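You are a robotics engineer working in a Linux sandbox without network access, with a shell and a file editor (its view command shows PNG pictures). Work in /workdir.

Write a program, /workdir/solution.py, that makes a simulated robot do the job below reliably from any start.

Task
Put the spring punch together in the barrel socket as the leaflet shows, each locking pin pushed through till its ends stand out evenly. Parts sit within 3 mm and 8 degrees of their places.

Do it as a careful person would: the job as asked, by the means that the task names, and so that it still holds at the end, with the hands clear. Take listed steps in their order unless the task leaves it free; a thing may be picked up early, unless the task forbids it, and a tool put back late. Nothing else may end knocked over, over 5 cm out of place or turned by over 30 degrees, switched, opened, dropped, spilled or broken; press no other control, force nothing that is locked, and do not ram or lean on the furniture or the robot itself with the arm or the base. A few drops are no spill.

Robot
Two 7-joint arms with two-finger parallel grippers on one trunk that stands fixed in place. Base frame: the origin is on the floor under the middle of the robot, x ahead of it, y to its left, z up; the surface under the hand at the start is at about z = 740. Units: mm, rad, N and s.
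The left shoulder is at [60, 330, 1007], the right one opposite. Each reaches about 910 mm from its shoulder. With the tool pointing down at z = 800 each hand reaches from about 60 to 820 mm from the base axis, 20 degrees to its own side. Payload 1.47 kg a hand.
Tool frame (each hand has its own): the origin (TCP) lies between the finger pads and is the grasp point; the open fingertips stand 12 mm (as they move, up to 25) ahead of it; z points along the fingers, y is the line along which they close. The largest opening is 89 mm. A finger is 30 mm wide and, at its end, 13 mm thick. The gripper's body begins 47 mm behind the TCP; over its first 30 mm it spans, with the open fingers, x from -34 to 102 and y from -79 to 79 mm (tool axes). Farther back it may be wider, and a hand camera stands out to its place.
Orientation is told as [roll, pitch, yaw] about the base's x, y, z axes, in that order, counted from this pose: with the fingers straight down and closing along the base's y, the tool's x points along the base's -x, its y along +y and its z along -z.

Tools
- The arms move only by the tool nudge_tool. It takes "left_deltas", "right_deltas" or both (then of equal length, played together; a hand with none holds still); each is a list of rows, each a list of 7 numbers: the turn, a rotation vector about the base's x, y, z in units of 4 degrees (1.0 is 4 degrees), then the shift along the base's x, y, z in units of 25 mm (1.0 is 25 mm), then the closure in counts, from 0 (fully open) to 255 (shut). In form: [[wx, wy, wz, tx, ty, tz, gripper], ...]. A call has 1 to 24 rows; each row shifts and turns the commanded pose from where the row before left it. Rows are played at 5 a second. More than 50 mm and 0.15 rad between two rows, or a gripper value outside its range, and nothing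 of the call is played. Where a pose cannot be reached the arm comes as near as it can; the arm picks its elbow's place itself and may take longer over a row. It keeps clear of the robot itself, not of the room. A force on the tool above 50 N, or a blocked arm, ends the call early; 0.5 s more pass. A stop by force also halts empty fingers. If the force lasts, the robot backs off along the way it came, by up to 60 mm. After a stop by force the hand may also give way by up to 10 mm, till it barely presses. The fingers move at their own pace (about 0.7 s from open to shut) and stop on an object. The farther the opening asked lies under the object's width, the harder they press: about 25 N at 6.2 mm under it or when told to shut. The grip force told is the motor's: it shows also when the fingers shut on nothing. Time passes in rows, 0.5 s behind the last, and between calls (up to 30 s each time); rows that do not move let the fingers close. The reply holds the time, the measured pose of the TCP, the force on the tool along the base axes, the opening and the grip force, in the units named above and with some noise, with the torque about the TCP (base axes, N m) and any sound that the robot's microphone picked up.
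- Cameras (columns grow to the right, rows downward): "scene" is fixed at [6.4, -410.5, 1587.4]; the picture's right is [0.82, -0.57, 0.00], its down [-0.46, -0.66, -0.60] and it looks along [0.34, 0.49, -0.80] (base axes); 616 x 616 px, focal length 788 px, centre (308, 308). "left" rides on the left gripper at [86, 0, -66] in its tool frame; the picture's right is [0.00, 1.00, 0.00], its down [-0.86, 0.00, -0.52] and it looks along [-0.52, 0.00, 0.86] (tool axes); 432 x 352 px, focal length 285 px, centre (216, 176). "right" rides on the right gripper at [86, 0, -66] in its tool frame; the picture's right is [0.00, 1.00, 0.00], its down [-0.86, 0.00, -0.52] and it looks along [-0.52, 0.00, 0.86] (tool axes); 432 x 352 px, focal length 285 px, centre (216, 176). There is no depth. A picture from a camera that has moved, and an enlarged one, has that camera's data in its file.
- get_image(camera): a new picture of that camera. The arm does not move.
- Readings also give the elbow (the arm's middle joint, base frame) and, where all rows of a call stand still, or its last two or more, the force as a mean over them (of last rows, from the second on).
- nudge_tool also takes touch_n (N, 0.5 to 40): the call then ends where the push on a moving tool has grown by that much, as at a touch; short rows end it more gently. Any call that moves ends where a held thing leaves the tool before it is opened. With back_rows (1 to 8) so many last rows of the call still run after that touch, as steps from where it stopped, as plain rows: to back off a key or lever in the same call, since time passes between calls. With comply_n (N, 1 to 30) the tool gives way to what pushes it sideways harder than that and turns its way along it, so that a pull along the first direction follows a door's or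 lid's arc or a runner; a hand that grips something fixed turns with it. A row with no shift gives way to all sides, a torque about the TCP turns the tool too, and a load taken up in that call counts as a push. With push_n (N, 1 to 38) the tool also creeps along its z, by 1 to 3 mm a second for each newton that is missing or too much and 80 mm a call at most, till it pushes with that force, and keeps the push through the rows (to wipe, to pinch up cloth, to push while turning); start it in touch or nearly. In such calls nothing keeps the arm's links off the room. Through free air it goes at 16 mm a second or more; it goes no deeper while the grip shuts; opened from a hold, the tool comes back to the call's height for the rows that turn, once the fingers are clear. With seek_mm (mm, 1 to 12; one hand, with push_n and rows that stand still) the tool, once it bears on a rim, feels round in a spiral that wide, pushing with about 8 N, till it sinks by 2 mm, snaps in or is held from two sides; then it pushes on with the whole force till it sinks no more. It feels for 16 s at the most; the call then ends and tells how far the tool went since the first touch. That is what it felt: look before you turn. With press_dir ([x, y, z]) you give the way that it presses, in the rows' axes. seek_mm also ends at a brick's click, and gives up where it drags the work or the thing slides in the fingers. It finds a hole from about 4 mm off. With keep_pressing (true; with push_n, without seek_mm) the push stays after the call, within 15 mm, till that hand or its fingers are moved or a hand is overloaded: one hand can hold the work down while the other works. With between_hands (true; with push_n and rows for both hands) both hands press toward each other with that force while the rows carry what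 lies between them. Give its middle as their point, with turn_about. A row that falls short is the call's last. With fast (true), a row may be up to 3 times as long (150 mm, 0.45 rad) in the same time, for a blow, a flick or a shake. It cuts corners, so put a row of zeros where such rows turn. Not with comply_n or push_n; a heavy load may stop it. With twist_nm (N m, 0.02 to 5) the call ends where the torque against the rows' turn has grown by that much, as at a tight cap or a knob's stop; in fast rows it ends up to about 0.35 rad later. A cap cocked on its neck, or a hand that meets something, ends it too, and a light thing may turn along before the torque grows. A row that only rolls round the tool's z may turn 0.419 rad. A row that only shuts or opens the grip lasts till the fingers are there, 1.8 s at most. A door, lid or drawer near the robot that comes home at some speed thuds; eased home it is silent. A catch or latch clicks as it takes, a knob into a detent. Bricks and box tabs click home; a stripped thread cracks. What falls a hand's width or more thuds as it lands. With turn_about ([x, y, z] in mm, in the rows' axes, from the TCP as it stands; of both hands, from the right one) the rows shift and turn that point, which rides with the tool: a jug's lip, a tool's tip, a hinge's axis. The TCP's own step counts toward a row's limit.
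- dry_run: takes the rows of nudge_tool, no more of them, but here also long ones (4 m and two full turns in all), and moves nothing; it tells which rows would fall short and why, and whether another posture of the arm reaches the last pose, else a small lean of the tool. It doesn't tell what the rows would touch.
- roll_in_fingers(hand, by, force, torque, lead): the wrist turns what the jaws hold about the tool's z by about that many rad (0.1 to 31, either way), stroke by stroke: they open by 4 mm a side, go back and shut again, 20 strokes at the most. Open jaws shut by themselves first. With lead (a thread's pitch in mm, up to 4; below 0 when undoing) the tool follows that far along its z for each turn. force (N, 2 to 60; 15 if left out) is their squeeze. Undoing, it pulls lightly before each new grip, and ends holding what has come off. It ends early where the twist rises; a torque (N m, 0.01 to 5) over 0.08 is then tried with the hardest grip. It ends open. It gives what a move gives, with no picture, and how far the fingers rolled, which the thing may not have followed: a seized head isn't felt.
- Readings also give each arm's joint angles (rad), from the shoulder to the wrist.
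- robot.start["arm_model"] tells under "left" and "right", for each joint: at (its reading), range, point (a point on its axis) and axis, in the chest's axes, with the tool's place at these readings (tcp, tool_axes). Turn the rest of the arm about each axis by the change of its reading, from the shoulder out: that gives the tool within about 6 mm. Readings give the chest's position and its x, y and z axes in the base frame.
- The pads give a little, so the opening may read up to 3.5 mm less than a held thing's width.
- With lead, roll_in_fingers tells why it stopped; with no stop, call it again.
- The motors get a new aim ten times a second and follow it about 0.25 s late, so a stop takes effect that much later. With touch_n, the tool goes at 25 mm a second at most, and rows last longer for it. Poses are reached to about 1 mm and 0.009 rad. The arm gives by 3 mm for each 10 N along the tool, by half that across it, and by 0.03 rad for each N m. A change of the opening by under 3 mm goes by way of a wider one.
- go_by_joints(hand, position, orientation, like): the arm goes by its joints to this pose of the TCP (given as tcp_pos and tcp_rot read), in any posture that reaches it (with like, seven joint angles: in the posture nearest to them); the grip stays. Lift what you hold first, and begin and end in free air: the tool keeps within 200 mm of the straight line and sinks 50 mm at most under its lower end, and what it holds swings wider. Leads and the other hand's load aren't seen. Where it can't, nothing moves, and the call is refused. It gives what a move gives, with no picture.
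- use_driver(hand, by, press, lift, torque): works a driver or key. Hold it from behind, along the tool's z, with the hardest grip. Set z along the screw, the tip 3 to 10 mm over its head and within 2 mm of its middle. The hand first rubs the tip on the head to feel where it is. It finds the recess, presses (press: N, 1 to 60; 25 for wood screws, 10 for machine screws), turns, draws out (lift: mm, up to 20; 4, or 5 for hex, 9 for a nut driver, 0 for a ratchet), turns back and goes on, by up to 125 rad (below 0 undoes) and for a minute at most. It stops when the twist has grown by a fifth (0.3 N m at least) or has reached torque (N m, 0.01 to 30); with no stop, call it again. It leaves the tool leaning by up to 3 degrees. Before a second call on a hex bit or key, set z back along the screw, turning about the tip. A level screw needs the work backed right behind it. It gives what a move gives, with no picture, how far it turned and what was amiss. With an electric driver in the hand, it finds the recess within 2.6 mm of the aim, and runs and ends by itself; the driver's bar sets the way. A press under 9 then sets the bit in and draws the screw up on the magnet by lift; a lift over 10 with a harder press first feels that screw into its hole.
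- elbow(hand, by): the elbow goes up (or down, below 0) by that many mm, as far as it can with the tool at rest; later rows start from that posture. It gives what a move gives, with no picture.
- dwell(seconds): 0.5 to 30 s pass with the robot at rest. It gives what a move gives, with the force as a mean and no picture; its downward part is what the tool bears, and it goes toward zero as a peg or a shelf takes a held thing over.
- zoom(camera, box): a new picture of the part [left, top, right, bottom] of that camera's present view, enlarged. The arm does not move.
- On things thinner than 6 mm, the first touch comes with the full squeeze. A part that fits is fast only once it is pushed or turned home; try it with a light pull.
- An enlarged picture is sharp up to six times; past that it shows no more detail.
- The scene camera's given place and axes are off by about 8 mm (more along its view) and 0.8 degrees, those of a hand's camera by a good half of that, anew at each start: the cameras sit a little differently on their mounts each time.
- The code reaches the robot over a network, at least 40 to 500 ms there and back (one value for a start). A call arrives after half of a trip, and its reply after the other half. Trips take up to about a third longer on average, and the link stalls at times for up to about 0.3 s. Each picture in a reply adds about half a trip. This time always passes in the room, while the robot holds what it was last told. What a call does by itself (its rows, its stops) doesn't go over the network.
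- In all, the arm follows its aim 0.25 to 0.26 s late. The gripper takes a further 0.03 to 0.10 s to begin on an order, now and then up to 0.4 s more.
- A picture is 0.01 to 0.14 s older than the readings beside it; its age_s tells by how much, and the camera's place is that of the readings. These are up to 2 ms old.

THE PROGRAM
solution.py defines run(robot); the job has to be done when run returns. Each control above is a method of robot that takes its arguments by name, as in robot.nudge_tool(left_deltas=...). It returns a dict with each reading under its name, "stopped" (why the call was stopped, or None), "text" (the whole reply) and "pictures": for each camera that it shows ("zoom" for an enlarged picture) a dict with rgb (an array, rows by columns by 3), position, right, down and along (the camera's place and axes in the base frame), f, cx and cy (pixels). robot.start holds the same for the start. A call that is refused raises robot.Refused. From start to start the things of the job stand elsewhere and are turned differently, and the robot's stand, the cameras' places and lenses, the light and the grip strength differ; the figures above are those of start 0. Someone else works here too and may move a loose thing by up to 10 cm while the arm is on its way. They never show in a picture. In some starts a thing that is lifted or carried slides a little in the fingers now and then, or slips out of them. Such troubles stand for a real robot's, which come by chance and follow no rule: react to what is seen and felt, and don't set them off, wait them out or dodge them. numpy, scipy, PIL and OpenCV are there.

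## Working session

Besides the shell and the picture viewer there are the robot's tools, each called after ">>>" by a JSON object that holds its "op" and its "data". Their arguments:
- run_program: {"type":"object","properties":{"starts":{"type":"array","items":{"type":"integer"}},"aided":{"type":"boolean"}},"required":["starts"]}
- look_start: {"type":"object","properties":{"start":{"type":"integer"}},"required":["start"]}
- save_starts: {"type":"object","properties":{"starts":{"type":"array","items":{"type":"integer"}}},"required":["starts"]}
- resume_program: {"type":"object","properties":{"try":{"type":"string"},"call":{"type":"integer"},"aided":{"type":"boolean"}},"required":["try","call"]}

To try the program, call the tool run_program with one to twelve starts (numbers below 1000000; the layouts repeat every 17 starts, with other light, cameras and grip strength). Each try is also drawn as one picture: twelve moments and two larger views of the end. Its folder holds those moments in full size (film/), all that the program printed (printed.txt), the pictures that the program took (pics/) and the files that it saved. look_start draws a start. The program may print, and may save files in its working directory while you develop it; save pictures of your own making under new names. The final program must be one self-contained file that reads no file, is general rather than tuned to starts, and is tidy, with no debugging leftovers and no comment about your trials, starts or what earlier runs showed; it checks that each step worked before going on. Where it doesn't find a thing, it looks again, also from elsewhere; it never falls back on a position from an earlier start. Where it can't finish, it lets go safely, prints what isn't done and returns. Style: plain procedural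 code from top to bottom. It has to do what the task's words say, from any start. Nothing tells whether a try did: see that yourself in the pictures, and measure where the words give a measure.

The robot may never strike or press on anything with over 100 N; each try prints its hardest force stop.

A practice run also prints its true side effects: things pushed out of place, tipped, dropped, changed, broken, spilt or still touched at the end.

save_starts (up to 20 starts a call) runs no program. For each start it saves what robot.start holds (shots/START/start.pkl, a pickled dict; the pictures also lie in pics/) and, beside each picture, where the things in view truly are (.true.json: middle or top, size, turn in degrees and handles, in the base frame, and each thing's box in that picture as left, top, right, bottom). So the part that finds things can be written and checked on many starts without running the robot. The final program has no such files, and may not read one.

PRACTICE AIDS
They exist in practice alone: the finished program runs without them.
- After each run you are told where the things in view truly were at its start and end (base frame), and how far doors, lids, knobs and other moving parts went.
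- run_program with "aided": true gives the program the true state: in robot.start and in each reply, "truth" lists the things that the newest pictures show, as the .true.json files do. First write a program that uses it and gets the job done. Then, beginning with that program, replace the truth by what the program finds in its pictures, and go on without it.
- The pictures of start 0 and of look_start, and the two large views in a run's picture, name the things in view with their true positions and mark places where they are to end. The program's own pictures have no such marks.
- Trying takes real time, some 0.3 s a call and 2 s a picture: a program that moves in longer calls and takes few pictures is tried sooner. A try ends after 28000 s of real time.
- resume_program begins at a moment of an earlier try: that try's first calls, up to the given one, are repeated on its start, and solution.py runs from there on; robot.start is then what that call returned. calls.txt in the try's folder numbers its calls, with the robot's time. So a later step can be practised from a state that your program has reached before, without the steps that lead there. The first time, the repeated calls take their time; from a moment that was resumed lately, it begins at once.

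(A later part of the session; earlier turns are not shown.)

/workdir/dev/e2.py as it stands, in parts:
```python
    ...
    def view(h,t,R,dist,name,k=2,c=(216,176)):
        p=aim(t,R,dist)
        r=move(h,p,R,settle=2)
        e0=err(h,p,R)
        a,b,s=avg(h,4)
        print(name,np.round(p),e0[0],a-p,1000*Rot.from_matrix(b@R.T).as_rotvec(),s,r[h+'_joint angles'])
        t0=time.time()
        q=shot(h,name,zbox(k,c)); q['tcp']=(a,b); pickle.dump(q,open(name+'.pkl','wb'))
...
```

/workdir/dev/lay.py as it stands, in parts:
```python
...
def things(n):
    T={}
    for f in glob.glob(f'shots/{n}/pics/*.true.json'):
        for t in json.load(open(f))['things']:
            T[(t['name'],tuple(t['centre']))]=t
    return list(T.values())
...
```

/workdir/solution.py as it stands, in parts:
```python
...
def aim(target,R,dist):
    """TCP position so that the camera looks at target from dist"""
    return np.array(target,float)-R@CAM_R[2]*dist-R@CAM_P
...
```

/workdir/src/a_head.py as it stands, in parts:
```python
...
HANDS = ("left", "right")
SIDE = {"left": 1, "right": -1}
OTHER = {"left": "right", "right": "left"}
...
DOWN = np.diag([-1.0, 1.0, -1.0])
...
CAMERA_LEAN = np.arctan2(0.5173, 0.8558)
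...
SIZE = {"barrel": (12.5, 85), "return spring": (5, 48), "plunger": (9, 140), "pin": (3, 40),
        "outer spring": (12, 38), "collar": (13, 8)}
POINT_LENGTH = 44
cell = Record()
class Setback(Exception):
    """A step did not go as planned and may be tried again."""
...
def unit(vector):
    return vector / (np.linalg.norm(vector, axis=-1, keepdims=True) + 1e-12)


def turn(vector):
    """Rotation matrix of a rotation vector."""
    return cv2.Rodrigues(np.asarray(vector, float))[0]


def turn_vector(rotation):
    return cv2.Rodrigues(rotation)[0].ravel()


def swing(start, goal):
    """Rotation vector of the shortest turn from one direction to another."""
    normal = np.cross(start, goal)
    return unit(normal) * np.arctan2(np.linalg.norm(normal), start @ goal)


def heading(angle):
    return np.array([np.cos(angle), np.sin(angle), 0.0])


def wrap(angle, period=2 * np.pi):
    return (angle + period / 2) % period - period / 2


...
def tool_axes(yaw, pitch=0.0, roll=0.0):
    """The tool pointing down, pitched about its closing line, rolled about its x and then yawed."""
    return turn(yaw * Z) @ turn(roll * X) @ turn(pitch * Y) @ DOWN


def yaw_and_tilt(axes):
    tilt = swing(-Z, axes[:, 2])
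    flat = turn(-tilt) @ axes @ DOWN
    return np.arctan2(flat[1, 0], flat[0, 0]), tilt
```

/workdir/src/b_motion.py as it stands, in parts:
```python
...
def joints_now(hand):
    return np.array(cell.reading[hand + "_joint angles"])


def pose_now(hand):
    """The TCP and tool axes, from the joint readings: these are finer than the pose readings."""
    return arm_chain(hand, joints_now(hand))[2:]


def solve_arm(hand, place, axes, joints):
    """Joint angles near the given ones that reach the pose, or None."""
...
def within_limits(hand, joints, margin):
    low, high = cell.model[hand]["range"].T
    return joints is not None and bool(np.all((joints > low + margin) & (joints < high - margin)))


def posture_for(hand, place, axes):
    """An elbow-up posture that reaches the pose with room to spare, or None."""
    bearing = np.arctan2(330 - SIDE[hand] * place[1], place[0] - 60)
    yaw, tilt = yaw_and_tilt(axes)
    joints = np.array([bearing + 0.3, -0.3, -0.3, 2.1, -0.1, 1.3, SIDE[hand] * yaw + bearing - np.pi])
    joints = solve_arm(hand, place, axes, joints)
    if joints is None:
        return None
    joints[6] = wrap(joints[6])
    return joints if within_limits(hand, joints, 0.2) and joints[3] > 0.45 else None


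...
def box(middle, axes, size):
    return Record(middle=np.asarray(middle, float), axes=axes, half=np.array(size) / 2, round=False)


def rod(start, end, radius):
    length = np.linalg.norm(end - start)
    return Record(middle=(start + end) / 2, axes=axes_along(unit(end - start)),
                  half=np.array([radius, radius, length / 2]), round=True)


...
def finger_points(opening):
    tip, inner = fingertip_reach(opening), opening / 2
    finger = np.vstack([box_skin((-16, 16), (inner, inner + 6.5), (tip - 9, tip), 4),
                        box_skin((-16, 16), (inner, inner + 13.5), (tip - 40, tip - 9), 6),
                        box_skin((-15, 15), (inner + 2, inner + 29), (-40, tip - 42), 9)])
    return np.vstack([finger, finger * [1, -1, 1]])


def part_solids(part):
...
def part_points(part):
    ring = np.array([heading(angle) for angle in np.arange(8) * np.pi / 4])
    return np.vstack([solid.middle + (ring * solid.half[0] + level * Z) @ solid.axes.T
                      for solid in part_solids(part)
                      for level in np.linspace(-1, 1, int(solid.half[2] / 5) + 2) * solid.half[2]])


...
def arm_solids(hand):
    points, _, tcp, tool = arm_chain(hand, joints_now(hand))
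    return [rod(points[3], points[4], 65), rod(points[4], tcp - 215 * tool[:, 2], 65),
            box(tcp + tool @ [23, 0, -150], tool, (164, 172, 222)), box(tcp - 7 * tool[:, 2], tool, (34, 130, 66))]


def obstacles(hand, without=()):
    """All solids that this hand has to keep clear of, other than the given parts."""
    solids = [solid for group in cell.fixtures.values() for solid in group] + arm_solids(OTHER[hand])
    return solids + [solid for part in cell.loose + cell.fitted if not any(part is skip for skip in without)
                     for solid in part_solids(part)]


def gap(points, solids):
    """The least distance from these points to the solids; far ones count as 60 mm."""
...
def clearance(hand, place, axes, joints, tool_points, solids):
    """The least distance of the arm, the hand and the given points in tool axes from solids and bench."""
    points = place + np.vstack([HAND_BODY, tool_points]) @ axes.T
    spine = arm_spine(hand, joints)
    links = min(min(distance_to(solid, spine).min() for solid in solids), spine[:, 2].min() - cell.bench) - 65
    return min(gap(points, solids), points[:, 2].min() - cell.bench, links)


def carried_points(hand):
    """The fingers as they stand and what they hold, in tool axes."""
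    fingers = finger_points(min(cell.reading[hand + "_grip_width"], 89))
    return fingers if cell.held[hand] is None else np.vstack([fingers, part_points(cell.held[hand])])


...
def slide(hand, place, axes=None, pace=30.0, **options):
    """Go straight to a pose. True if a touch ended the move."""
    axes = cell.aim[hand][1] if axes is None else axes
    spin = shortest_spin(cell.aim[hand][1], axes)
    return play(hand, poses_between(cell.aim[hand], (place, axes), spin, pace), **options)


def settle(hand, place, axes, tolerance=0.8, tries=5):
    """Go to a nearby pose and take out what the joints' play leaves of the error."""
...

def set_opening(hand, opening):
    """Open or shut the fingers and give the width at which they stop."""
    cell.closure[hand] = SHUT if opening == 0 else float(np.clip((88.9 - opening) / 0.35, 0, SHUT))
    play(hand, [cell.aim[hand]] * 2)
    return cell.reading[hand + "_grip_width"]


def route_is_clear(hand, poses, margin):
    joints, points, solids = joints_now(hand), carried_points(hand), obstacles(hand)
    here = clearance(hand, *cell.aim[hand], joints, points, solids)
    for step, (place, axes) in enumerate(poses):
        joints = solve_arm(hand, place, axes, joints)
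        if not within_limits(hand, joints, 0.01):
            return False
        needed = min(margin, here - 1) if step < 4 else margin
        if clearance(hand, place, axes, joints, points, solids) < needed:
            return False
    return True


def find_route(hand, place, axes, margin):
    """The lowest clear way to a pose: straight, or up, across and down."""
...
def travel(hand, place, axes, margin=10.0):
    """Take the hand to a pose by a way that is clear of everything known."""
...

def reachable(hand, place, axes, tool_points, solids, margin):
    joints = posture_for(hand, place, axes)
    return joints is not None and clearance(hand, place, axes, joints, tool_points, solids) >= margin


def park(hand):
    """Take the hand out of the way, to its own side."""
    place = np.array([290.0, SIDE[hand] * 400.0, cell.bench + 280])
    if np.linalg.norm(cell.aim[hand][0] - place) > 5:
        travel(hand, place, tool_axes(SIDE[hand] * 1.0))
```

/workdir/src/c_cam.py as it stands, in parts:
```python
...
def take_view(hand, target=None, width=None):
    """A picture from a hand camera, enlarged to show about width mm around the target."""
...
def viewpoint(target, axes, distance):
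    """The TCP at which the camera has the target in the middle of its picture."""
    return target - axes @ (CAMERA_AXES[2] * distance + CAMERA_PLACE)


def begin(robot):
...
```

```bash
cd /workdir/src; python3 - <<'E'
import re
s=open('b_motion.py').read()
s=s.replace('''def obstacles(hand, without=()):
    """All solids that this hand has to keep clear of, other than the given parts."""
    solids = [solid for group in cell.fixtures.values() for solid in group] + arm_solids(OTHER[hand])
    return solids + [solid for part in cell.loose + cell.fitted if not any(part is skip for skip in without)
                     for solid in part_solids(part)]
''','''def obstacles(without=()):
    """All solids on the bench, other than the given parts."""
    solids = [solid for group in cell.fixtures.values() for solid in group]
    return solids + [solid for part in cell.loose + cell.fitted if not any(part is skip for skip in without)
                     for solid in part_solids(part)]
''')
s=s.replace("carried_points(hand), obstacles(hand)","carried_points(hand), obstacles() + arm_solids(OTHER[hand])")
s=s.replace("within_limits(hand, joints, 0.2) and joints[3] > 0.45","within_limits(hand, joints, 0.08) and joints[3] > 0.45")
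s=s.replace('''def reachable(hand, place, axes, tool_points, solids, margin):
    joints = posture_for(hand, place, axes)
    return joints is not None and clearance(hand, place, axes, joints, tool_points, solids) >= margin
''','''def room_at(hand, place, axes, solids):
    """The clearance of arm and hand, without the fingers, at a pose; below 0 where it is out of reach."""
    joints = posture_for(hand, place, axes)
    return -1.0 if joints is None else clearance(hand, place, axes, joints, np.zeros((0, 3)), solids)


def strain(hand, place, axes):
    """How awkward a pose is for this hand: far from its shoulder, or with the wrist wound up."""
    wrist = place - 250 * axes[:, 2] - [60, SIDE[hand] * 330, 0]
    winding = wrap(SIDE[hand] * yaw_and_tilt(axes)[0] - np.arctan2(SIDE[hand] * wrist[1], wrist[0]) - np.pi)
    return (((np.hypot(wrist[0], wrist[1]) - 400) / 200) ** 2 + max(0, abs(winding) - 2.3) * 3
            + 0.3 * abs(wrap(yaw_and_tilt(axes)[0] - yaw_and_tilt(cell.aim[hand][1])[0])))
''')
s=s.replace('''def set_opening(hand, opening):''','''def creep(hand, place, axes, way, stride, pace, force=3.0):
    """Go the last stretch to a pose in strides, each making good the error of the last. True at a touch."""
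    count = int(np.ceil(np.linalg.norm(way) / stride))
    for left in range(count - 1, -1, -1):
        cell.aim[hand] = pose_now(hand)
        if slide(hand, place - way * left / count, axes, pace, touch_n=force):
            return True
    return False


def set_opening(hand, opening):''')
open('b_motion.py','w').write(s)
E
cat > e_act.py <<'E'


# ---------------------------------------------------------------- taking hold

GRIP_DEPTH = {"barrel": 25, "return spring": 10, "plunger": 25, "outer spring": 22, "collar": 7}
LYING_GRIP = {"barrel": 36, "return spring": 7, "plunger": 38, "outer spring": 13}
PIN_BITE = 8.0
YAWS = np.arange(24) * np.pi / 12


def in_tool(part, place, axes):
    return Record(kind=part.kind, middle=(part.middle - place) @ axes, axis=part.axis @ axes)


def in_room(hand):
    """Where the part in this hand is now."""
    held, (place, axes) = cell.held[hand], pose_now(hand)
    return Record(kind=held.kind, middle=place + axes @ held.middle, axis=axes @ held.axis)


def top_of(part):
    return part.middle + part.axis * SIZE[part.kind][1] / 2


def height_of(part):
    return part_points(part)[:, 2].max()


def azimuth(direction):
    return np.arctan2(direction[1], direction[0])


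def ways_up(part):
    """The part as it is and, where both its ends are alike, turned end for end."""
    flipped = Record(kind=part.kind, middle=part.middle, axis=-part.axis)
    return [part] if part.kind in ("barrel", "plunger") else [part, flipped]


def grips(part):
    """Ways to take a part: the part as it is meant then, the TCP, the tool's axes and a cost."""
    radius, length = SIZE[part.kind]
    for way in ways_up(part):
        level = heading(azimuth(way.axis))
        if part.kind == "pin":
            axes = turn(swing(level, way.axis)) @ tool_axes(azimuth(way.axis) + np.pi)
            yield way, way.middle - axes @ [16 + length / 2 - PIN_BITE, 0, 25 - radius + 0.3], axes, 0.0
        elif way.axis[2] > 0.7:
            for pitch in (0.0,) if part.kind == "collar" else (0.0, -0.3, -0.55):
                for yaw in YAWS:
                    axes = turn(swing(Z, way.axis)) @ tool_axes(yaw, -pitch)
                    tip = top_of(way) - GRIP_DEPTH[part.kind] * way.axis
                    yield way, tip - 25 * axes[:, 2], axes, 4 * abs(pitch) + 10 * abs(axes[2, 1])
        elif way.axis[2] > -0.7 and part.kind in LYING_GRIP:
            for pitch in (0.8, 0.95, 0.6):
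                axes = turn(swing(level, way.axis)) @ tool_axes(azimuth(way.axis), pitch)
                corner = top_of(way) - LYING_GRIP[part.kind] * way.axis - (radius - 1.5) * Z
                yield way, corner - axes @ [-16, 0, 25], axes, 5 * abs(pitch - 0.8)


def opening_for(part):
    return 2 * SIZE[part.kind][0] + (9 if part.kind == "pin" else 14)


def grip_room(hand, part, place, axes):
    """The least clearance of a grip, where the fingers may come close to what the part rests on."""
    others = obstacles([part])
    fingers = place + finger_points(opening_for(part)) @ axes.T
    fingers = fingers[fingers[:, 2] > part_points(part)[:, 2].min() + 3]
    return min(room_at(hand, place, axes, obstacles()) - 3, gap(fingers + 3 * Z, others))


def choose_grip(parts, hands, goals):
    """The best part, hand and grip with which the part can also be brought to its goal, or None."""
    options = [(cost + strain(hand, place, axes), part, way, hand, place, axes)
               for part in parts for way, place, axes, cost in grips(part) for hand in hands]
    best, least = None, np.inf
    for cost, part, way, hand, place, axes in sorted(options, key=lambda option: option[0]):
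        if cost >= least:
            break
        room = grip_room(hand, part, place, axes)
        cost += max(0, 9 - room) ** 2 / 6
        if room < 0.5 or cost >= least or posture_for(hand, place + 70 * Z, axes) is None:
            continue
        if goals is None or choose_goal(hand, goals(in_tool(way, place, axes)), [part]) is not None:
            best, least = Record(part=part, way=way, hand=hand, place=place, axes=axes), cost
    return best


def choose_goal(hand, poses, without=()):
    """The least awkward of these poses that is in reach and clear, or None."""
    solids, others = obstacles(without), obstacles([*without, *cell.fitted])
    best, least = None, np.inf
    for cost, place, axes in sorted(((cost + strain(hand, place, axes), place, axes) for place, axes, cost in poses),
                                    key=lambda option: option[0]):
        if cost >= least:
            break
        room = min(room_at(hand, place, axes, solids), gap(place + finger_points(36) @ axes.T + 2 * Z, others))
        cost += max(0, 12 - room) ** 2 / 12
        if room > 2 and cost < least and posture_for(hand, place + 50 * Z, axes) is not None:
            best, least = (place, axes), cost
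    return best


def take(kind, goals):
    """Pick up a part of this kind so that it can be brought to its goal; gives the hand."""
    grip = choose_grip([part for part in cell.loose if part.kind == kind], HANDS, goals)
    if grip is None:
        raise Setback("no way to take the " + kind)
    hand, part = grip.hand, grip.part
    park(OTHER[hand])
    set_opening(hand, max(opening_for(part), 40))
    rise = height_of(part) - (grip.place[2] - 25)
    travel(hand, grip.place + (rise + 55) * Z, grip.axes)
    for above in (rise + 55, rise + 12):
        settle(hand, grip.place + above * Z, grip.axes, tolerance=3)
        if not sight(hand, part):
            raise Setback("the %s is not where it was" % kind)
        grip = choose_grip([part], [hand], goals)
        if grip is None:
            raise Setback("no way to take the " + kind)
        if np.linalg.norm(turn_vector(grip.axes @ cell.aim[hand][1].T)) > 0.2:
            travel(hand, grip.place + above * Z, grip.axes, margin=5)
    set_opening(hand, opening_for(part))
    settle(hand, grip.place + above * Z, grip.axes, tolerance=1.2)
    flat = SIZE[kind][0] * 2 < 9 or kind == "collar"
    creep(hand, grip.place + 4 * Z, grip.axes, -(above - 4) * Z, 18, 6)
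    creep(hand, grip.place - flat * 1.5 * Z, grip.axes, -4 * Z, 6, 1.5)
    if pose_now(hand)[0][2] > grip.place[2] + 2.5:
        raise Setback("the fingers came down on something at the " + kind)
    width = set_opening(hand, 0)
    if not -3.5 < width - 2 * SIZE[kind][0] < 2:
        raise Setback("the fingers missed the " + kind)
    cell.held[hand] = in_tool(grip.way, *pose_now(hand))
    cell.held[hand].middle[1] = cell.held[hand].axis[1] = 0
    cell.loose = [other for other in cell.loose if other is not part]
    check_hold(hand, lifted=False)
    foot = part_points(part)[:, 2].min()
    lift = max(cell.bench + 62 - foot, 20) if kind in ("plunger", "return spring") else 20
    slide(hand, cell.aim[hand][0] + lift * Z, pace=8)
    return hand


def let_go(hand, away):
    """Open the fingers a little and draw the hand back."""
    held, cell.held[hand] = cell.held[hand], None
    set_opening(hand, opening_for(held) - 2)
    slide(hand, cell.aim[hand][0] + away, pace=10)


# ---------------------------------------------------------------- fitting the upright parts

# Heights over the bench of a part's middle: where it meets the rim of what takes it, and in its place.
MEETS = {"barrel": 72.5, "return spring": 119, "plunger": 121, "outer spring": 177, "collar": 162}
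SEATED = {"barrel": 52.5, "return spring": 38, "plunger": 88, "outer spring": 114, "collar": 137}
PIN_LEVELS = (82, 146)


def on_axis(level):
    return np.array([*cell.socket[:2], cell.bench + level])


def upright_poses(held, middle):
    level = turn(swing(DOWN @ held.axis, Z)) @ DOWN
    return [(middle - turn(yaw * Z) @ level @ held.middle, turn(yaw * Z) @ level, 0.0) for yaw in YAWS]


def seat_poses(held):
    level = SEATED[held.kind]
    if held.kind == "return spring":
        lowest = (finger_points(10) - held.middle) @ held.axis
        level = 96 - max(lowest.min(), -8)
    return upright_poses(held, on_axis(level))


def stood_at(held, axes, middle):
    """The pose near these tool axes at which the held part stands upright with its middle there."""
    axes = turn(swing(axes @ held.axis, Z)) @ axes
    return middle - axes @ held.middle, axes


def fit_upright(kind):
    hand = take(kind, seat_poses)
    goal = choose_goal(hand, seat_poses(cell.held[hand]))
    if goal is None:
        raise Setback("no way to fit the " + kind)
    seat = goal[0][2] + (goal[1] @ cell.held[hand].middle)[2] - cell.bench
    first = MEETS[kind] + (POINT_LENGTH if kind == "plunger" else 0)
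    place, axes = stood_at(cell.held[hand], goal[1], on_axis(first + 14))
    travel(hand, place, axes, margin=8)
    settle(hand, place, axes, tolerance=1.5)
    check_hold(hand)
    centre = sight_mouth(hand, kind)
    for offset in [np.zeros(3)] + [1.8 * heading(angle) for angle in np.arange(6) * np.pi / 3]:
        place, axes = stood_at(cell.held[hand], axes, np.array([*centre[:2], cell.bench + MEETS[kind]]) + offset)
        above = in_room(hand).middle[2] - cell.bench - MEETS[kind]
        settle(hand, place + above * Z, axes)
        if not (creep(hand, place + 2 * Z, axes, (2 - above) * Z, 12, 4) or creep(hand, place - 5 * Z, axes, -7 * Z, 3.5, 1.5)):
            break
        print("touch at", in_room(hand).middle)
        slide(hand, cell.aim[hand][0] + 5 * Z, pace=5)
    else:
        raise Setback("the %s does not go in" % kind)
    seat_place = place + (seat - MEETS[kind]) * Z
    creep(hand, seat_place + 3 * Z, axes, seat_place + 8 * Z - place, 14, 3.5, force=6)
    slide(hand, cell.aim[hand][0] - (cell.aim[hand][0][2] - seat_place[2] + 2) * Z, pace=1.5, touch_n=3)
    print("seated at", in_room(hand).middle, cell.reading[hand + "_force"])
    part = Record(kind=kind, middle=on_axis(SEATED[kind]), axis=Z)
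    cell.fitted.append(part)
    highest = max(height_of(other) for other in cell.fitted)
    let_go(hand, max(highest + 55 - cell.aim[hand][0][2], 20) * Z)
    check_fitted(hand, part)
    if kind in ("barrel", "plunger"):
        line_up(hand, part)


def line_up(hand, part):
    """Turn the barrel or the plunger till its cross hole runs along the socket's plate."""
    for _ in range(4):
        error = wrap(hole_azimuth(hand, part) - cell.line, np.pi)
        if abs(error) < 0.035:
            return
        twist(hand, part, -error)
    raise Setback("the %s does not line up" % part.kind)


def twist(hand, part, angle):
    place = top_of(part) + 4 * Z
    poses = [(place, tool_axes(yaw), 0.0) for yaw in YAWS
             if all(room_at(hand, place, tool_axes(yaw + share * angle), obstacles()) > 8 for share in (0.5, 1))
             and abs(posture_for(hand, place, tool_axes(yaw + angle / 2))[6]) < 2.9 - abs(angle) / 2]
    goal = choose_goal(hand, poses)
    if goal is None:
        raise Setback("no way to turn the " + part.kind)
    axes = goal[1]
    travel(hand, place + 40 * Z, axes, margin=8)
    set_opening(hand, opening_for(part))
    creep(hand, place, axes, -40 * Z, 20, 8)
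    settle(hand, place, axes)
    slide(hand, place, turn(np.sign(angle) * 0.02 * Z) @ axes)
    set_opening(hand, 0)
    axes = turn(angle * Z) @ pose_now(hand)[1]
    place = pose_now(hand)[0]
    cell.aim[hand] = pose_now(hand)
    slide(hand, place, axes)
    cell.held[hand] = part
    let_go(hand, 45 * Z)


# ---------------------------------------------------------------- fitting the pins

def pin_pose(held, direction, roll, middle):
    axes = tool_axes(azimuth(direction) + np.pi)
    axes = turn(roll * direction) @ turn(swing(axes @ held.axis, direction)) @ axes
    return middle - axes @ held.middle, axes


def pin_poses(held, number, signs=(1, -1)):
    """Poses that hold a pin in its place; at the lower pin the hand has to lean clear of the plunger."""
    rolls = (0.0, 0.5, -0.5) if number else (0.95, -0.95, 1.1, -1.1)
    return [(*pin_pose(held, sign * heading(cell.line), roll, on_axis(PIN_LEVELS[number])), 2 * abs(roll))
            for sign in signs for roll in rolls]


def fit_pin(number):
    hand = take("pin", lambda held: pin_poses(held, number))
    goal = choose_goal(hand, pin_poses(cell.held[hand], number))
    if goal is None:
        raise Setback("no way to fit the pin")
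    place, axes = goal
    direction = axes @ cell.held[hand].axis
    radius = SIZE["plunger" if number else "barrel"][0]
    travel(hand, place - (radius + 34) * direction, axes, margin=6)
    settle(hand, place - (radius + 34) * direction, axes, tolerance=1.5)
    check_hold(hand)
    hole = sight_hole(hand, number)
    axes = turn(swing(axes @ cell.held[hand].axis, direction)) @ axes
    place = hole - axes @ cell.held[hand].middle
    across = np.cross(Z, direction)
    for offset in [np.zeros(3)] + [1.5 * (np.cos(a) * across + np.sin(a) * Z) for a in np.arange(6) * np.pi / 3]:
        mouth = place + offset - (radius + 20) * direction
        settle(hand, mouth - 7 * direction, axes, tolerance=1.5)
        creep(hand, mouth - 2 * direction, axes, 5 * direction, 5, 2.5)
        settle(hand, mouth - 2 * direction, axes, tolerance=0.6)
        if not creep(hand, mouth + 7 * direction, axes, 9 * direction, 3, 1.0):
            break
        print("touch at", in_room(hand).middle)
    else:
        raise Setback("the pin does not go in")
    free = 20 + cell.held[hand].middle[0] - 16
    depth = min(free - 1.5, radius + 20)
    touched = creep(hand, mouth + depth * direction, axes, (depth - 7) * direction, 6, 1.5, force=5)
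    print("pin at", touched, in_room(hand).middle, cell.reading[hand + "_force"])
    pin = Record(kind="pin", middle=on_axis(PIN_LEVELS[number]), axis=direction)
    cell.fitted.append(pin)
    let_go(hand, -22 * direction)
    even_out(hand, pin, number)


def even_out(hand, pin, number):
    """Push the end that stands out farther with the shut fingertips, till both stand out evenly."""
    for _ in range(4):
        excess = pin_excess(hand, pin, number)
        if abs(excess) < 0.9:
            return
        direction = -np.sign(excess) * heading(cell.line)
        pusher = Record(kind="pin", middle=np.array([36.0, 0, 21]), axis=X)
        poses = pin_poses(pusher, number, (-np.sign(excess),))
        hand = hand if choose_goal(hand, poses) else OTHER[hand]
        goal = choose_goal(hand, poses)
        if goal is None:
            break
        place, axes = goal
        park(OTHER[hand])
        set_opening(hand, 0)
        travel(hand, place - (abs(excess) + 16) * direction, axes, margin=6)
        settle(hand, place - (abs(excess) + 8) * direction, axes, tolerance=1.5)
        creep(hand, place, axes, (abs(excess) + 8) * direction, 3, 1.5, force=6)
        slide(hand, cell.aim[hand][0] - 16 * direction, pace=8)
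    raise Setback("the pin does not stand out evenly")
E
cat > z_truth.py <<'E'


# ================================================================ DEV: truth stand-ins and picture records
import pickle, time, traceback
np.set_printoptions(precision=1, suppress=True, linewidth=200)
NAMES = {"drilled barrel": "barrel", "return spring": "return spring", "pointed plunger": "plunger",
         "locking pin": "pin", "outer spring": "outer spring", "brass collar": "collar"}
DEV = Record(n=0, truth=[], calls=0)


class Spy:
    def __init__(self, robot):
        self.r, self.start, self.Refused = robot, robot.start, robot.Refused
    def __getattr__(self, name):
        def call(**kw):
            r = getattr(self.r, name)(**kw)
            DEV.calls += 1
            if r.get("truth") is not None: DEV.truth = r["truth"]
            if r.get("stopped") and "as much as was asked" not in r["stopped"]: print("   STOP", DEV.calls, r["stopped"][:110])
            for l in r["text"].split("\n"):
                if any(w in l.lower() for w in ("sound", "heard", "thud", "click", "short")): print("   NOTE", DEV.calls, l[:200])
            return r
        return call


def keep(tag, view, **more):
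    DEV.n += 1
    d = dict(vars(view)); d["rgb"] = cv2.imencode(".png", view.rgb, [cv2.IMWRITE_PNG_COMPRESSION, 1])[1]
    d.update(tag=tag, truth=DEV.truth, held=cell.held[view.hand] and dict(vars(cell.held[view.hand])), call=DEV.calls,
             focal0=cell.focal[view.hand], socket=getattr(cell, "socket", None), **more)
    pickle.dump(d, open("v%03d_%s.pkl" % (DEV.n, tag.replace(" ", "")), "wb"))
    return view


def true_part(t):
    kind = NAMES[t["name"]]
    yaw, tilt = np.radians([t["yaw"], t["tilt"]])
    axis = heading(yaw) if kind == "pin" else heading(yaw + DEV.tiltdir) * np.sin(tilt) + Z * np.cos(tilt)
    return Record(kind=kind, middle=np.array(t["centre"], float), axis=axis, yaw=yaw, tilt=t["tilt"])
DEV.tiltdir = 0


def true_near(kind, middle, within=15):
    c = [true_part(t) for t in DEV.truth if NAMES.get(t["name"]) == kind]
    c = sorted(c, key=lambda p: np.linalg.norm(p.middle - middle))
    return c[0] if c and np.linalg.norm(c[0].middle - middle) < within else None


def survey():
    seen = {}
    for hand in HANDS:
        park(hand)
    for hand in HANDS:
        set_opening(hand, 89)
        for x, y in ((430, 330), (560, 150), (330, 130), (450, -30)):
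            axes = tool_axes(SIDE[hand] * np.pi / 2, CAMERA_LEAN)
            travel(hand, viewpoint(np.array([x, SIDE[hand] * y, cell.bench]), axes, 420), axes)
            keep("survey", take_view(hand))
            for t in DEV.truth: seen[t["name"], tuple(t["centre"])] = t
            if not DEV.n > 60:
                for box_ in ([0, 0, 216, 176], [216, 0, 432, 176], [108, 132, 324, 308]):
                    v = Record(hand=hand, opening=89); v.tcp, v.tool = pose_now(hand)
                    p = cell.robot.zoom(camera=hand, box=box_)["pictures"]["zoom"]
                    v.rgb, v.focal, v.centre = p["rgb"], p["f"], np.array([p["cx"], p["cy"]])
                    keep("tile", v)
        park(hand)
    cell.loose = []
    for t in seen.values():
        c = np.array(t["centre"], float); R = turn(np.radians(t["yaw"]) * Z)
        if abs(c[1]) > 480: continue
        if t["name"] in NAMES:
            p = true_part(t)
            if not any(np.linalg.norm(p.middle - q.middle) < 3 for q in cell.loose + cell.fitted) and not (cell.fitted and np.linalg.norm((p.middle - cell.socket)[:2]) < 6): cell.loose.append(p)
        elif t["name"] == "pin rest":
            cell.fixtures["rest"] = [box([*c[:2], 744], R, (64, 84, 8)), box([*c[:2], 752], R, (18, 72, 24))]
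            cell.socket = np.array([c[0] - 9.7, c[1] + 150.4, 740]); cell.line = np.pi / 2
            cell.fixtures["socket"] = [box(cell.socket + 4 * Z, np.eye(3), (60, 117, 8)), box(cell.socket + 15 * Z, np.eye(3), (46, 51, 30))] + [rod(cell.socket + s * 43 * Y, cell.socket + s * 43 * Y + 14 * Z, 7) for s in (1, -1)]
        elif t["name"] == "plunger stand":
            cell.fixtures["stand"] = [box([*c[:2], 750], R, (176, 64, 20)), box(c + R[:, 0] * 60, R, (56, 64, 50))]
        elif t["name"] == "leaflet":
            n = R[:, 1]; foot = np.array([*c[:2], 740]) - n * 96; up = unit(n * 134 + Z * 265)
            cell.fixtures["leaflet"] = [box(foot + up * 150 + 5 * np.cross(up, R[:, 0]), np.column_stack([R[:, 0], np.cross(up, R[:, 0]), up]), (420, 10, 300))]
    print("survey:", [(p.kind, p.middle.tolist()) for p in cell.loose], list(cell.fixtures))


def calibrate(hand):
    park(OTHER[hand])
    target = cell.socket + 15 * Z
    for yaw, pitch, dist in ((0, 0, 200), (1.57, 0.3, 170), (1.57, 0, 260), (3.14, 0, 200), (3.14, 0.5, 170), (4.71, 0, 200), (0.8, -0.2, 200)):
        axes = tool_axes(SIDE[hand] * yaw, pitch)
        for extra in (0, 40, 80, 130):
            place = viewpoint(target, axes, dist + extra)
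            if room_at(hand, place, axes, obstacles()) > 15 and gap(place + finger_points(89) @ axes.T, obstacles()) > 15:
                try:
                    travel(hand, place, axes)
                    keep("cal", take_view(hand, target, 170))
                except Setback as e: print("cal", e)
                break


def sight(hand, part):
    keep("sightwide_" + part.kind, take_view(hand))
    keep("sight_" + part.kind, take_view(hand, top_of(part) if part.kind in ("barrel", "plunger") and part.axis[2] > .7 else part.middle, 100))
    p = true_near(part.kind, part.middle)
    if p is None: return False
    part.middle, part.axis = p.middle, p.axis
    return True


def check_hold(hand, lifted=True):
    kind = cell.held[hand].kind
    keep("holdwide_" + kind, take_view(hand))
    now = in_room(hand)
    keep(("hold_" if lifted else "gripped_") + kind, take_view(hand, now.middle, 2.2 * max(SIZE[kind][1] * .4, 40)))
    p = true_near(kind, now.middle, 40)
    if p is None: raise Setback("not in the hand")
    t = in_tool(p, *pose_now(hand))
    print("  hold", kind, lifted, "believed", cell.held[hand].middle, cell.held[hand].axis * 57.3, "true", t.middle, "tilt", p.tilt, "yaw", round(np.degrees(p.yaw - yaw_and_tilt(pose_now(hand)[1])[0])) % 360, "w", cell.reading[hand + "_grip_width"], "call", DEV.calls)
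    if np.linalg.norm(t.middle - cell.held[hand].middle) > 1.5:
        print("   SLID", t.middle - cell.held[hand].middle)
        cell.held[hand].middle = t.middle * [1, 0, 1]


def sight_mouth(hand, kind):
    keep("mouth_" + kind, take_view(hand, on_axis(MEETS[kind] - SIZE[kind][1] / 2 + (44 if kind == "plunger" else 0)), 80))
    return cell.socket


def sight_hole(hand, number):
    keep("hole%d" % number, take_view(hand, on_axis(PIN_LEVELS[number] + 10), 70))
    return on_axis(PIN_LEVELS[number])


def look_from(hand, target, yaw, pitch, dist, width, tag):
    axes = tool_axes(yaw, pitch)
    for extra in (0, 25, 50, 80):
        place = viewpoint(target, axes, dist + extra)
        if room_at(hand, place, axes, obstacles()) > 12 and gap(place + finger_points(cell.reading[hand + "_grip_width"]) @ axes.T, obstacles()) > 12:
            try:
                travel(hand, place, axes)
            except Setback as e:
                print("look", e); return
            return keep(tag, take_view(hand, target, width))


def check_fitted(hand, part):
    set_opening(hand, 60)
    keep("fitted_" + part.kind, take_view(hand, on_axis(SEATED[part.kind] + SIZE[part.kind][1] / 2), 110))
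    if part.kind == "return spring":
        look_from(hand, on_axis(80), SIDE[hand] * 1.57, CAMERA_LEAN, 150, 60, "bore")
    p = true_near(part.kind, part.middle, 100)
    print("  fitted", part.kind, p and (p.middle - part.middle, p.tilt), "call", DEV.calls)
    if p is None or np.linalg.norm(p.middle - part.middle) > 6: raise Setback("not fitted")


def hole_azimuth(hand, part):
    target = top_of(part) - 12 * Z
    set_opening(hand, 60)
    for yaw in (0, 1.57) if not hasattr(part, "seen") else (1.57,):
        look_from(hand, target, SIDE[hand] * yaw, -0.25, 150, 70, "azimuth_" + part.kind)
    part.seen = True
    p = true_near(part.kind, part.middle)
    print("  azimuth", part.kind, round(np.degrees(p.yaw)))
    return p.yaw


def pin_excess(hand, pin, number):
    set_opening(hand, 60)
    for yaw in (0, 3.14):
        look_from(hand, pin.middle, yaw, 0, 200, 80, "even%d" % number)
    p = true_near("pin", pin.middle, 25)
    print("  pin", p and (p.middle - pin.middle, round(np.degrees(p.yaw))), "call", DEV.calls)
    if p is None: raise Setback("pin lost")
    return (p.middle - pin.middle) @ heading(cell.line)


def run(robot):
    begin(Spy(robot))
    survey()
    for hand in HANDS:
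        calibrate(hand)
    for step, arg in ((fit_upright, "barrel"), (fit_upright, "return spring"), (fit_upright, "plunger"), (fit_pin, 0),
                      (fit_upright, "outer spring"), (fit_upright, "collar"), (fit_pin, 1)):
        done = len(cell.fitted)
        for attempt in range(3):
            print("==", arg, "t", cell.reading["time_s"], "call", DEV.calls)
            try:
                step(arg)
                break
            except Setback as e:
                print("SETBACK", e, "call", DEV.calls)
                if len(cell.fitted) > done: break
                for hand in HANDS:
                    if cell.held[hand] is not None and cell.reading[hand + "_grip_width"] > 3 and "left the tool" not in str(e):
                        print("still holding"); return
                    cell.held[hand] = None
                    if cell.aim[hand][0][2] < 940:
                        set_opening(hand, 45)
                        keep("after", take_view(hand))
                        slide(hand, cell.aim[hand][0] + 60 * Z)
                survey()
        else:
            break
    for hand in HANDS: park(hand)
    print("end t", cell.reading["time_s"])
E
cat > ../dev/fake.py <<'E'
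"""kinematic stand-in of the robot for planner tests: python3 dev/fake.py solution.py layouts"""
import sys,pickle,json,glob,os,numpy as np,time
sys.path.insert(0,'/workdir/dev'); from lay import things
src=open(sys.argv[1]).read()
os.makedirs('/tmp/fake',exist_ok=True)
for n in map(int,sys.argv[2:]):
    os.chdir('/workdir'); G={}; exec(src,G)
    d=pickle.load(open(f'shots/{n}/start.pkl','rb')); d['arm_model']=eval(open('runs/002_start1/printed.txt').read().split('\n')[1])
    T=things(n); os.chdir('/tmp/fake')
    class R:
        Refused=Exception
        start=d
        def __init__(s): s.r={k:v for k,v in d.items() if k!='pictures'}; s.r['truth']=T; s.r['text']=''; s.cmd={}; s.hold={}
        def pic(s,key):
            return {**s.r,'pictures':{key:dict(rgb=np.zeros((2,2,3),np.uint8),f=285,cx=216,cy=176)}}
        def get_image(s,camera): return s.pic(camera)
        def zoom(s,camera,box): return s.pic('zoom')
        def elbow(s,hand,by): return dict(s.r)
        def nudge_tool(s,**kw):
            h='left' if 'left_deltas' in kw else 'right'; q=np.array(s.r[h+'_joint angles'])
            if h not in s.cmd: s.cmd[h]=G['arm_chain'](h,q)[2:]
            p,A=s.cmd[h]
            for row in kw[h+'_deltas']:
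                assert np.linalg.norm(row[:3])*np.radians(4)<=.15 and np.linalg.norm(row[3:6])<=2,row
                p=p+np.array(row[3:6])*25; A=G['turn'](np.array(row[:3])*np.radians(4))@A
                q2=G['solve_arm'](h,p,A,q)
                if not G['within_limits'](h,q2,0): print('  FAKE: short',h,p,q2)
                if q2 is not None: q=q2
                s.r['time_s']+=.2
            s.r['time_s']+=.9
            s.cmd[h]=(p,A); s.r[h+'_joint angles']=q.tolist(); w=max(0,88.9-.35*row[6])
            s.r[h+'_elbow']=G['arm_chain'](h,q)[0][3]
            if row[6]<255: s.hold.pop(h,None)
            elif h not in s.hold:
                for t in T:
                    if t['name'] in G['NAMES']:
                        pt=G['true_part'](t); k=G['in_tool'](pt,p,A)
                        if min(G['distance_to'](so,np.array([[x,0,z] for x in(-12,0,12) for z in (15,22)])).min() for so in G['part_solids'](k))<1:
                            s.hold[h]=(t,k,A@G['DOWN'],t['yaw']); break
            if h in s.hold:
                t,k,A0,y0=s.hold[h]; w=2*G['SIZE'][k.kind][0]; t['centre']=(p+A@k.middle).tolist(); ax=A@k.axis
                if k.kind=='pin' : t['yaw']=np.degrees(G['azimuth'](ax))
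                else: t['yaw']=y0+np.degrees(G['turn_vector'](A@G['DOWN']@A0.T)[2]); t['tilt']=np.degrees(np.arccos(min(1,abs(ax[2]))))
            for t in T:
                if t['name']=='return spring' and h not in s.hold and t['centre'][2]>800 and not s.hold: t['centre'][2]=778
                if t['name']=='locking pin' and not s.hold and t['centre'][2]>800: t['centre'][:2]=G['cell'].socket[:2].tolist()
            s.r[h+'_grip_width']=w; s.r['stopped']=None
            return dict(s.r)
    print('#### layout',n); t=time.time()
    G['keep']=lambda tag,view,**k:view
    G['run'](R()); print('cpu',round(time.time()-t))
E
cd ..; cat src/a_head.py src/b_motion.py src/c_cam.py src/e_act.py src/z_truth.py > /tmp/sol.py; OMP_NUM_THREADS=1 timeout 500 python3 dev/fake.py /tmp/sol.py 0
```

```text
#### layout 0
survey: [('barrel', [449.0, 73.0, 782.0]), ('return spring', [374.0, 162.0, 768.0]), ('plunger', [375.0, 104.0, 816.0]), ('pin', [241.0, -180.0, 743.0]), ('outer spring', [423.0, -129.0, 759.0]), ('collar', [254.0, 58.0, 744.0]), ('pin', [238.0, -117.0, 743.0])] ['rest', 'socket', 'stand', 'leaflet']
== barrel t 82.10000000000046 call 77
  hold barrel False believed [-0.   0.  42.5] [  0.    0.  -57.3] true [-0.   0.1 42.5] tilt 0.0 yaw 237 w 25.0 call 92
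  hold barrel True believed [-0.   0.  42.5] [  0.    0.  -57.3] true [-0.   0.1 42.5] tilt 0.0 yaw 237 w 25.0 call 96
seated at [317.3  -9.6 790.5] [0.3, 0.2, -0.5]
  fitted barrel (array([-0.,  0., -2.]), np.float64(0.0)) call 106
  azimuth barrel -78
  azimuth barrel -90
== return spring t 136.60000000000076 call 123
  hold return spring False believed [-7.4  0.  36.8] [ 30.    0.  -48.8] true [-7.4  0.1 36.8] tilt 0.0 yaw 197 w 10 call 137
  hold return spring True believed [-7.4  0.  36.8] [ 30.    0.  -48.8] true [-7.4  0.2 36.9] tilt 0.032537431419517315 yaw 197 w 10 call 141
seated at [317.3  -9.7 828.2] [0.3, 0.2, -0.5]
  fitted return spring (array([-0.2, -0. ,  0. ]), np.float64(0.01945948175982503)) call 154
== plunger t 170.79999999999995 call 154
  hold plunger False believed [-0.1  0.  70. ] [  0.    0.  -57.3] true [-0.1  0.  70. ] tilt 0.0 yaw 182 w 18 call 168
  hold plunger True believed [-0.1  0.  70. ] [  0.    0.  -57.3] true [-0.1  0.  70. ] tilt 0.0 yaw 182 w 18 call 172
seated at [317.3  -9.6 826. ] [0.3, 0.2, -0.5]
  fitted plunger (array([-0., -0., -2.]), np.float64(0.0)) call 187
  azimuth plunger -88
== 0 t 215.3999999999989 call 192
  hold pin False believed [28.   0.  20.8] [57.3  0.   0. ] true [28.   0.  20.8] tilt 0 yaw 180 w 6 call 205
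  hold pin True believed [28.   0.  20.8] [57.3  0.   0. ] true [28.   0.  20.8] tilt 0 yaw 180 w 6 call 209
pin at False [317.3  -7.6 822. ] [0.3, 0.2, -0.5]
  pin (array([ 0.,  0., -0.]), -90) call 229
== outer spring t 264.7999999999975 call 229
  hold outer spring False believed [ 0.  0. 22.] [ -0.    0.  -57.3] true [ 0.  -0.1 22. ] tilt 0.0 yaw 125 w 24 call 245
  hold outer spring True believed [ 0.  0. 22.] [ -0.    0.  -57.3] true [ 0.  -0.1 22. ] tilt 0.0 yaw 125 w 24 call 249
seated at [317.3  -9.6 852. ] [0.6, 0.1, -0.2]
  fitted outer spring (array([-0.1, -0. , -2. ]), np.float64(0.019295546860082537)) call 263
== collar t 306.4999999999958 call 263
  hold collar False believed [-0.1  0.  20.5] [  0.    0.  -57.3] true [-0.1 -0.1 20.5] tilt 0.0 yaw 292 w 26 call 276
  hold collar True believed [-0.1  0.  20.5] [  0.    0.  -57.3] true [-0.1 -0.1 20.5] tilt 0.008028966633757954 yaw 292 w 26 call 280
seated at [317.3  -9.6 875. ] [0.6, 0.1, -0.2]
  fitted collar (array([-0.1, -0. , -2. ]), np.float64(0.0069462269394949564)) call 292
== 1 t 336.9999999999946 call 292
  hold pin False believed [28.   0.  20.8] [57.3  0.  -0. ] true [28.  -0.  20.8] tilt 0 yaw 0 w 6 call 307
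  hold pin True believed [28.   0.  20.8] [57.3  0.  -0. ] true [28.  -0.1 20.8] tilt 0 yaw 0 w 6 call 311
pin at False [317.3  -9.6 886. ] [0.3, 0.2, -0.5]
  pin (array([0., 0., 0.]), 90) call 331
end t 392.9999999999922
cpu 5
```

```bash
cd /workdir; OMP_NUM_THREADS=1 timeout 550 python3 dev/fake.py /tmp/sol.py $(seq 1 16) 2>&1 | grep -E "####|SETBACK|FAKE|Error|error|look|cal |end t|still|line " | awk '!/FAKE/ || c++<20' | cut -c1-200
```

```text
#### layout 1
SETBACK no way to take the pin call 301
SETBACK no way to take the pin call 350
SETBACK no way to take the pin call 398
end t 440.09999999999013
#### layout 2
SETBACK no clear way for the left hand call 79
SETBACK no clear way for the left hand call 124
SETBACK no clear way for the left hand call 169
end t 163.29999999999993
#### layout 3
  FAKE: short right [243.   43.1 799.3] [ 3.1 -0.3 -2.   2.4 -0.5  0.6 -0.6]
  FAKE: short right [243.   43.1 785. ] [ 3.2 -0.3 -2.1  2.4 -0.5  0.6 -0.6]
  FAKE: short right [243.   43.1 785. ] [ 3.2 -0.3 -2.1  2.4 -0.5  0.6 -0.6]
  FAKE: short right [243.   43.1 785. ] [ 3.2 -0.3 -2.1  2.4 -0.5  0.6 -0.6]
  FAKE: short right [243.   43.1 780. ] [ 3.2 -0.4 -2.1  2.4 -0.6  0.6 -0.6]
  FAKE: short right [243.  43. 775.] [ 3.2 -0.4 -2.1  2.4 -0.6  0.6 -0.6]
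  FAKE: short right [243.  43. 770.] [ 3.2 -0.4 -2.2  2.4 -0.6  0.6 -0.5]
  FAKE: short right [243.   43.  768.6] [ 3.2 -0.4 -2.2  2.4 -0.6  0.6 -0.5]
  FAKE: short right [243.   43.1 767.3] [ 3.2 -0.4 -2.2  2.4 -0.6  0.6 -0.5]
  FAKE: short right [243.1  43.1 765.9] [ 3.2 -0.4 -2.2  2.4 -0.6  0.6 -0.5]
  FAKE: short right [243.1  43.1 764.5] [ 3.2 -0.4 -2.2  2.4 -0.6  0.6 -0.5]
  FAKE: short right [243.1  43.1 764.5] [ 3.2 -0.4 -2.2  2.4 -0.6  0.6 -0.5]
  FAKE: short right [243.1  43.1 764.5] [ 3.2 -0.4 -2.2  2.4 -0.6  0.6 -0.5]
  FAKE: short right [243.1  43.1 771.2] [ 3.2 -0.4 -2.2  2.4 -0.6  0.6 -0.5]
  FAKE: short right [243.1  43.1 777.9] [ 3.2 -0.4 -2.1  2.4 -0.6  0.6 -0.6]
  FAKE: short right [243.1  43.1 784.5] [ 3.2 -0.4 -2.1  2.4 -0.5  0.6 -0.6]
SETBACK no clear way for the left hand call 310
SETBACK no clear way for the left hand call 364
SETBACK no clear way for the left hand call 418
end t 440.39999999999037
#### layout 4
SETBACK no clear way for the left hand call 277
SETBACK no clear way for the left hand call 358
  File "<string>", line 945, in run
  File "<string>", line 703, in fit_pin
  File "<string>", line 551, in take
  File "<string>", line 361, in travel
  File "/workdir/dev/fake.py", line 51, in <module>
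  File "<string>", line 958, in run
  File "<string>", line 809, in survey
  File "<string>", line 386, in park
  File "<string>", line 361, in travel
```

```bash
cd /workdir; cat >> src/z_truth.py <<'E'


_travel = travel
def travel(hand, place, axes, margin=10.0):
    q0 = joints_now(hand); poses = find_route(hand, place, axes, margin); q = q0
    for p in poses or []:
        q = solve_arm(hand, *p, q)
    try:
        _travel(hand, place, axes, margin)
    finally:
        with np.printoptions(precision=2):
            open("joints.txt", "a").write("%s %d %s yaw %.2f tilt %s rows %d\n   pred %s\n   real %s %s\n   post %s\n" % (hand, DEV.calls, place.round(), *yaw_and_tilt(axes), len(poses or []), q, joints_now(hand), cell.reading[hand + "_elbow"], posture_for(hand, place, axes)))
E
cat src/a_head.py src/b_motion.py src/c_cam.py src/e_act.py src/z_truth.py > solution.py
```

```text
(no output)
```

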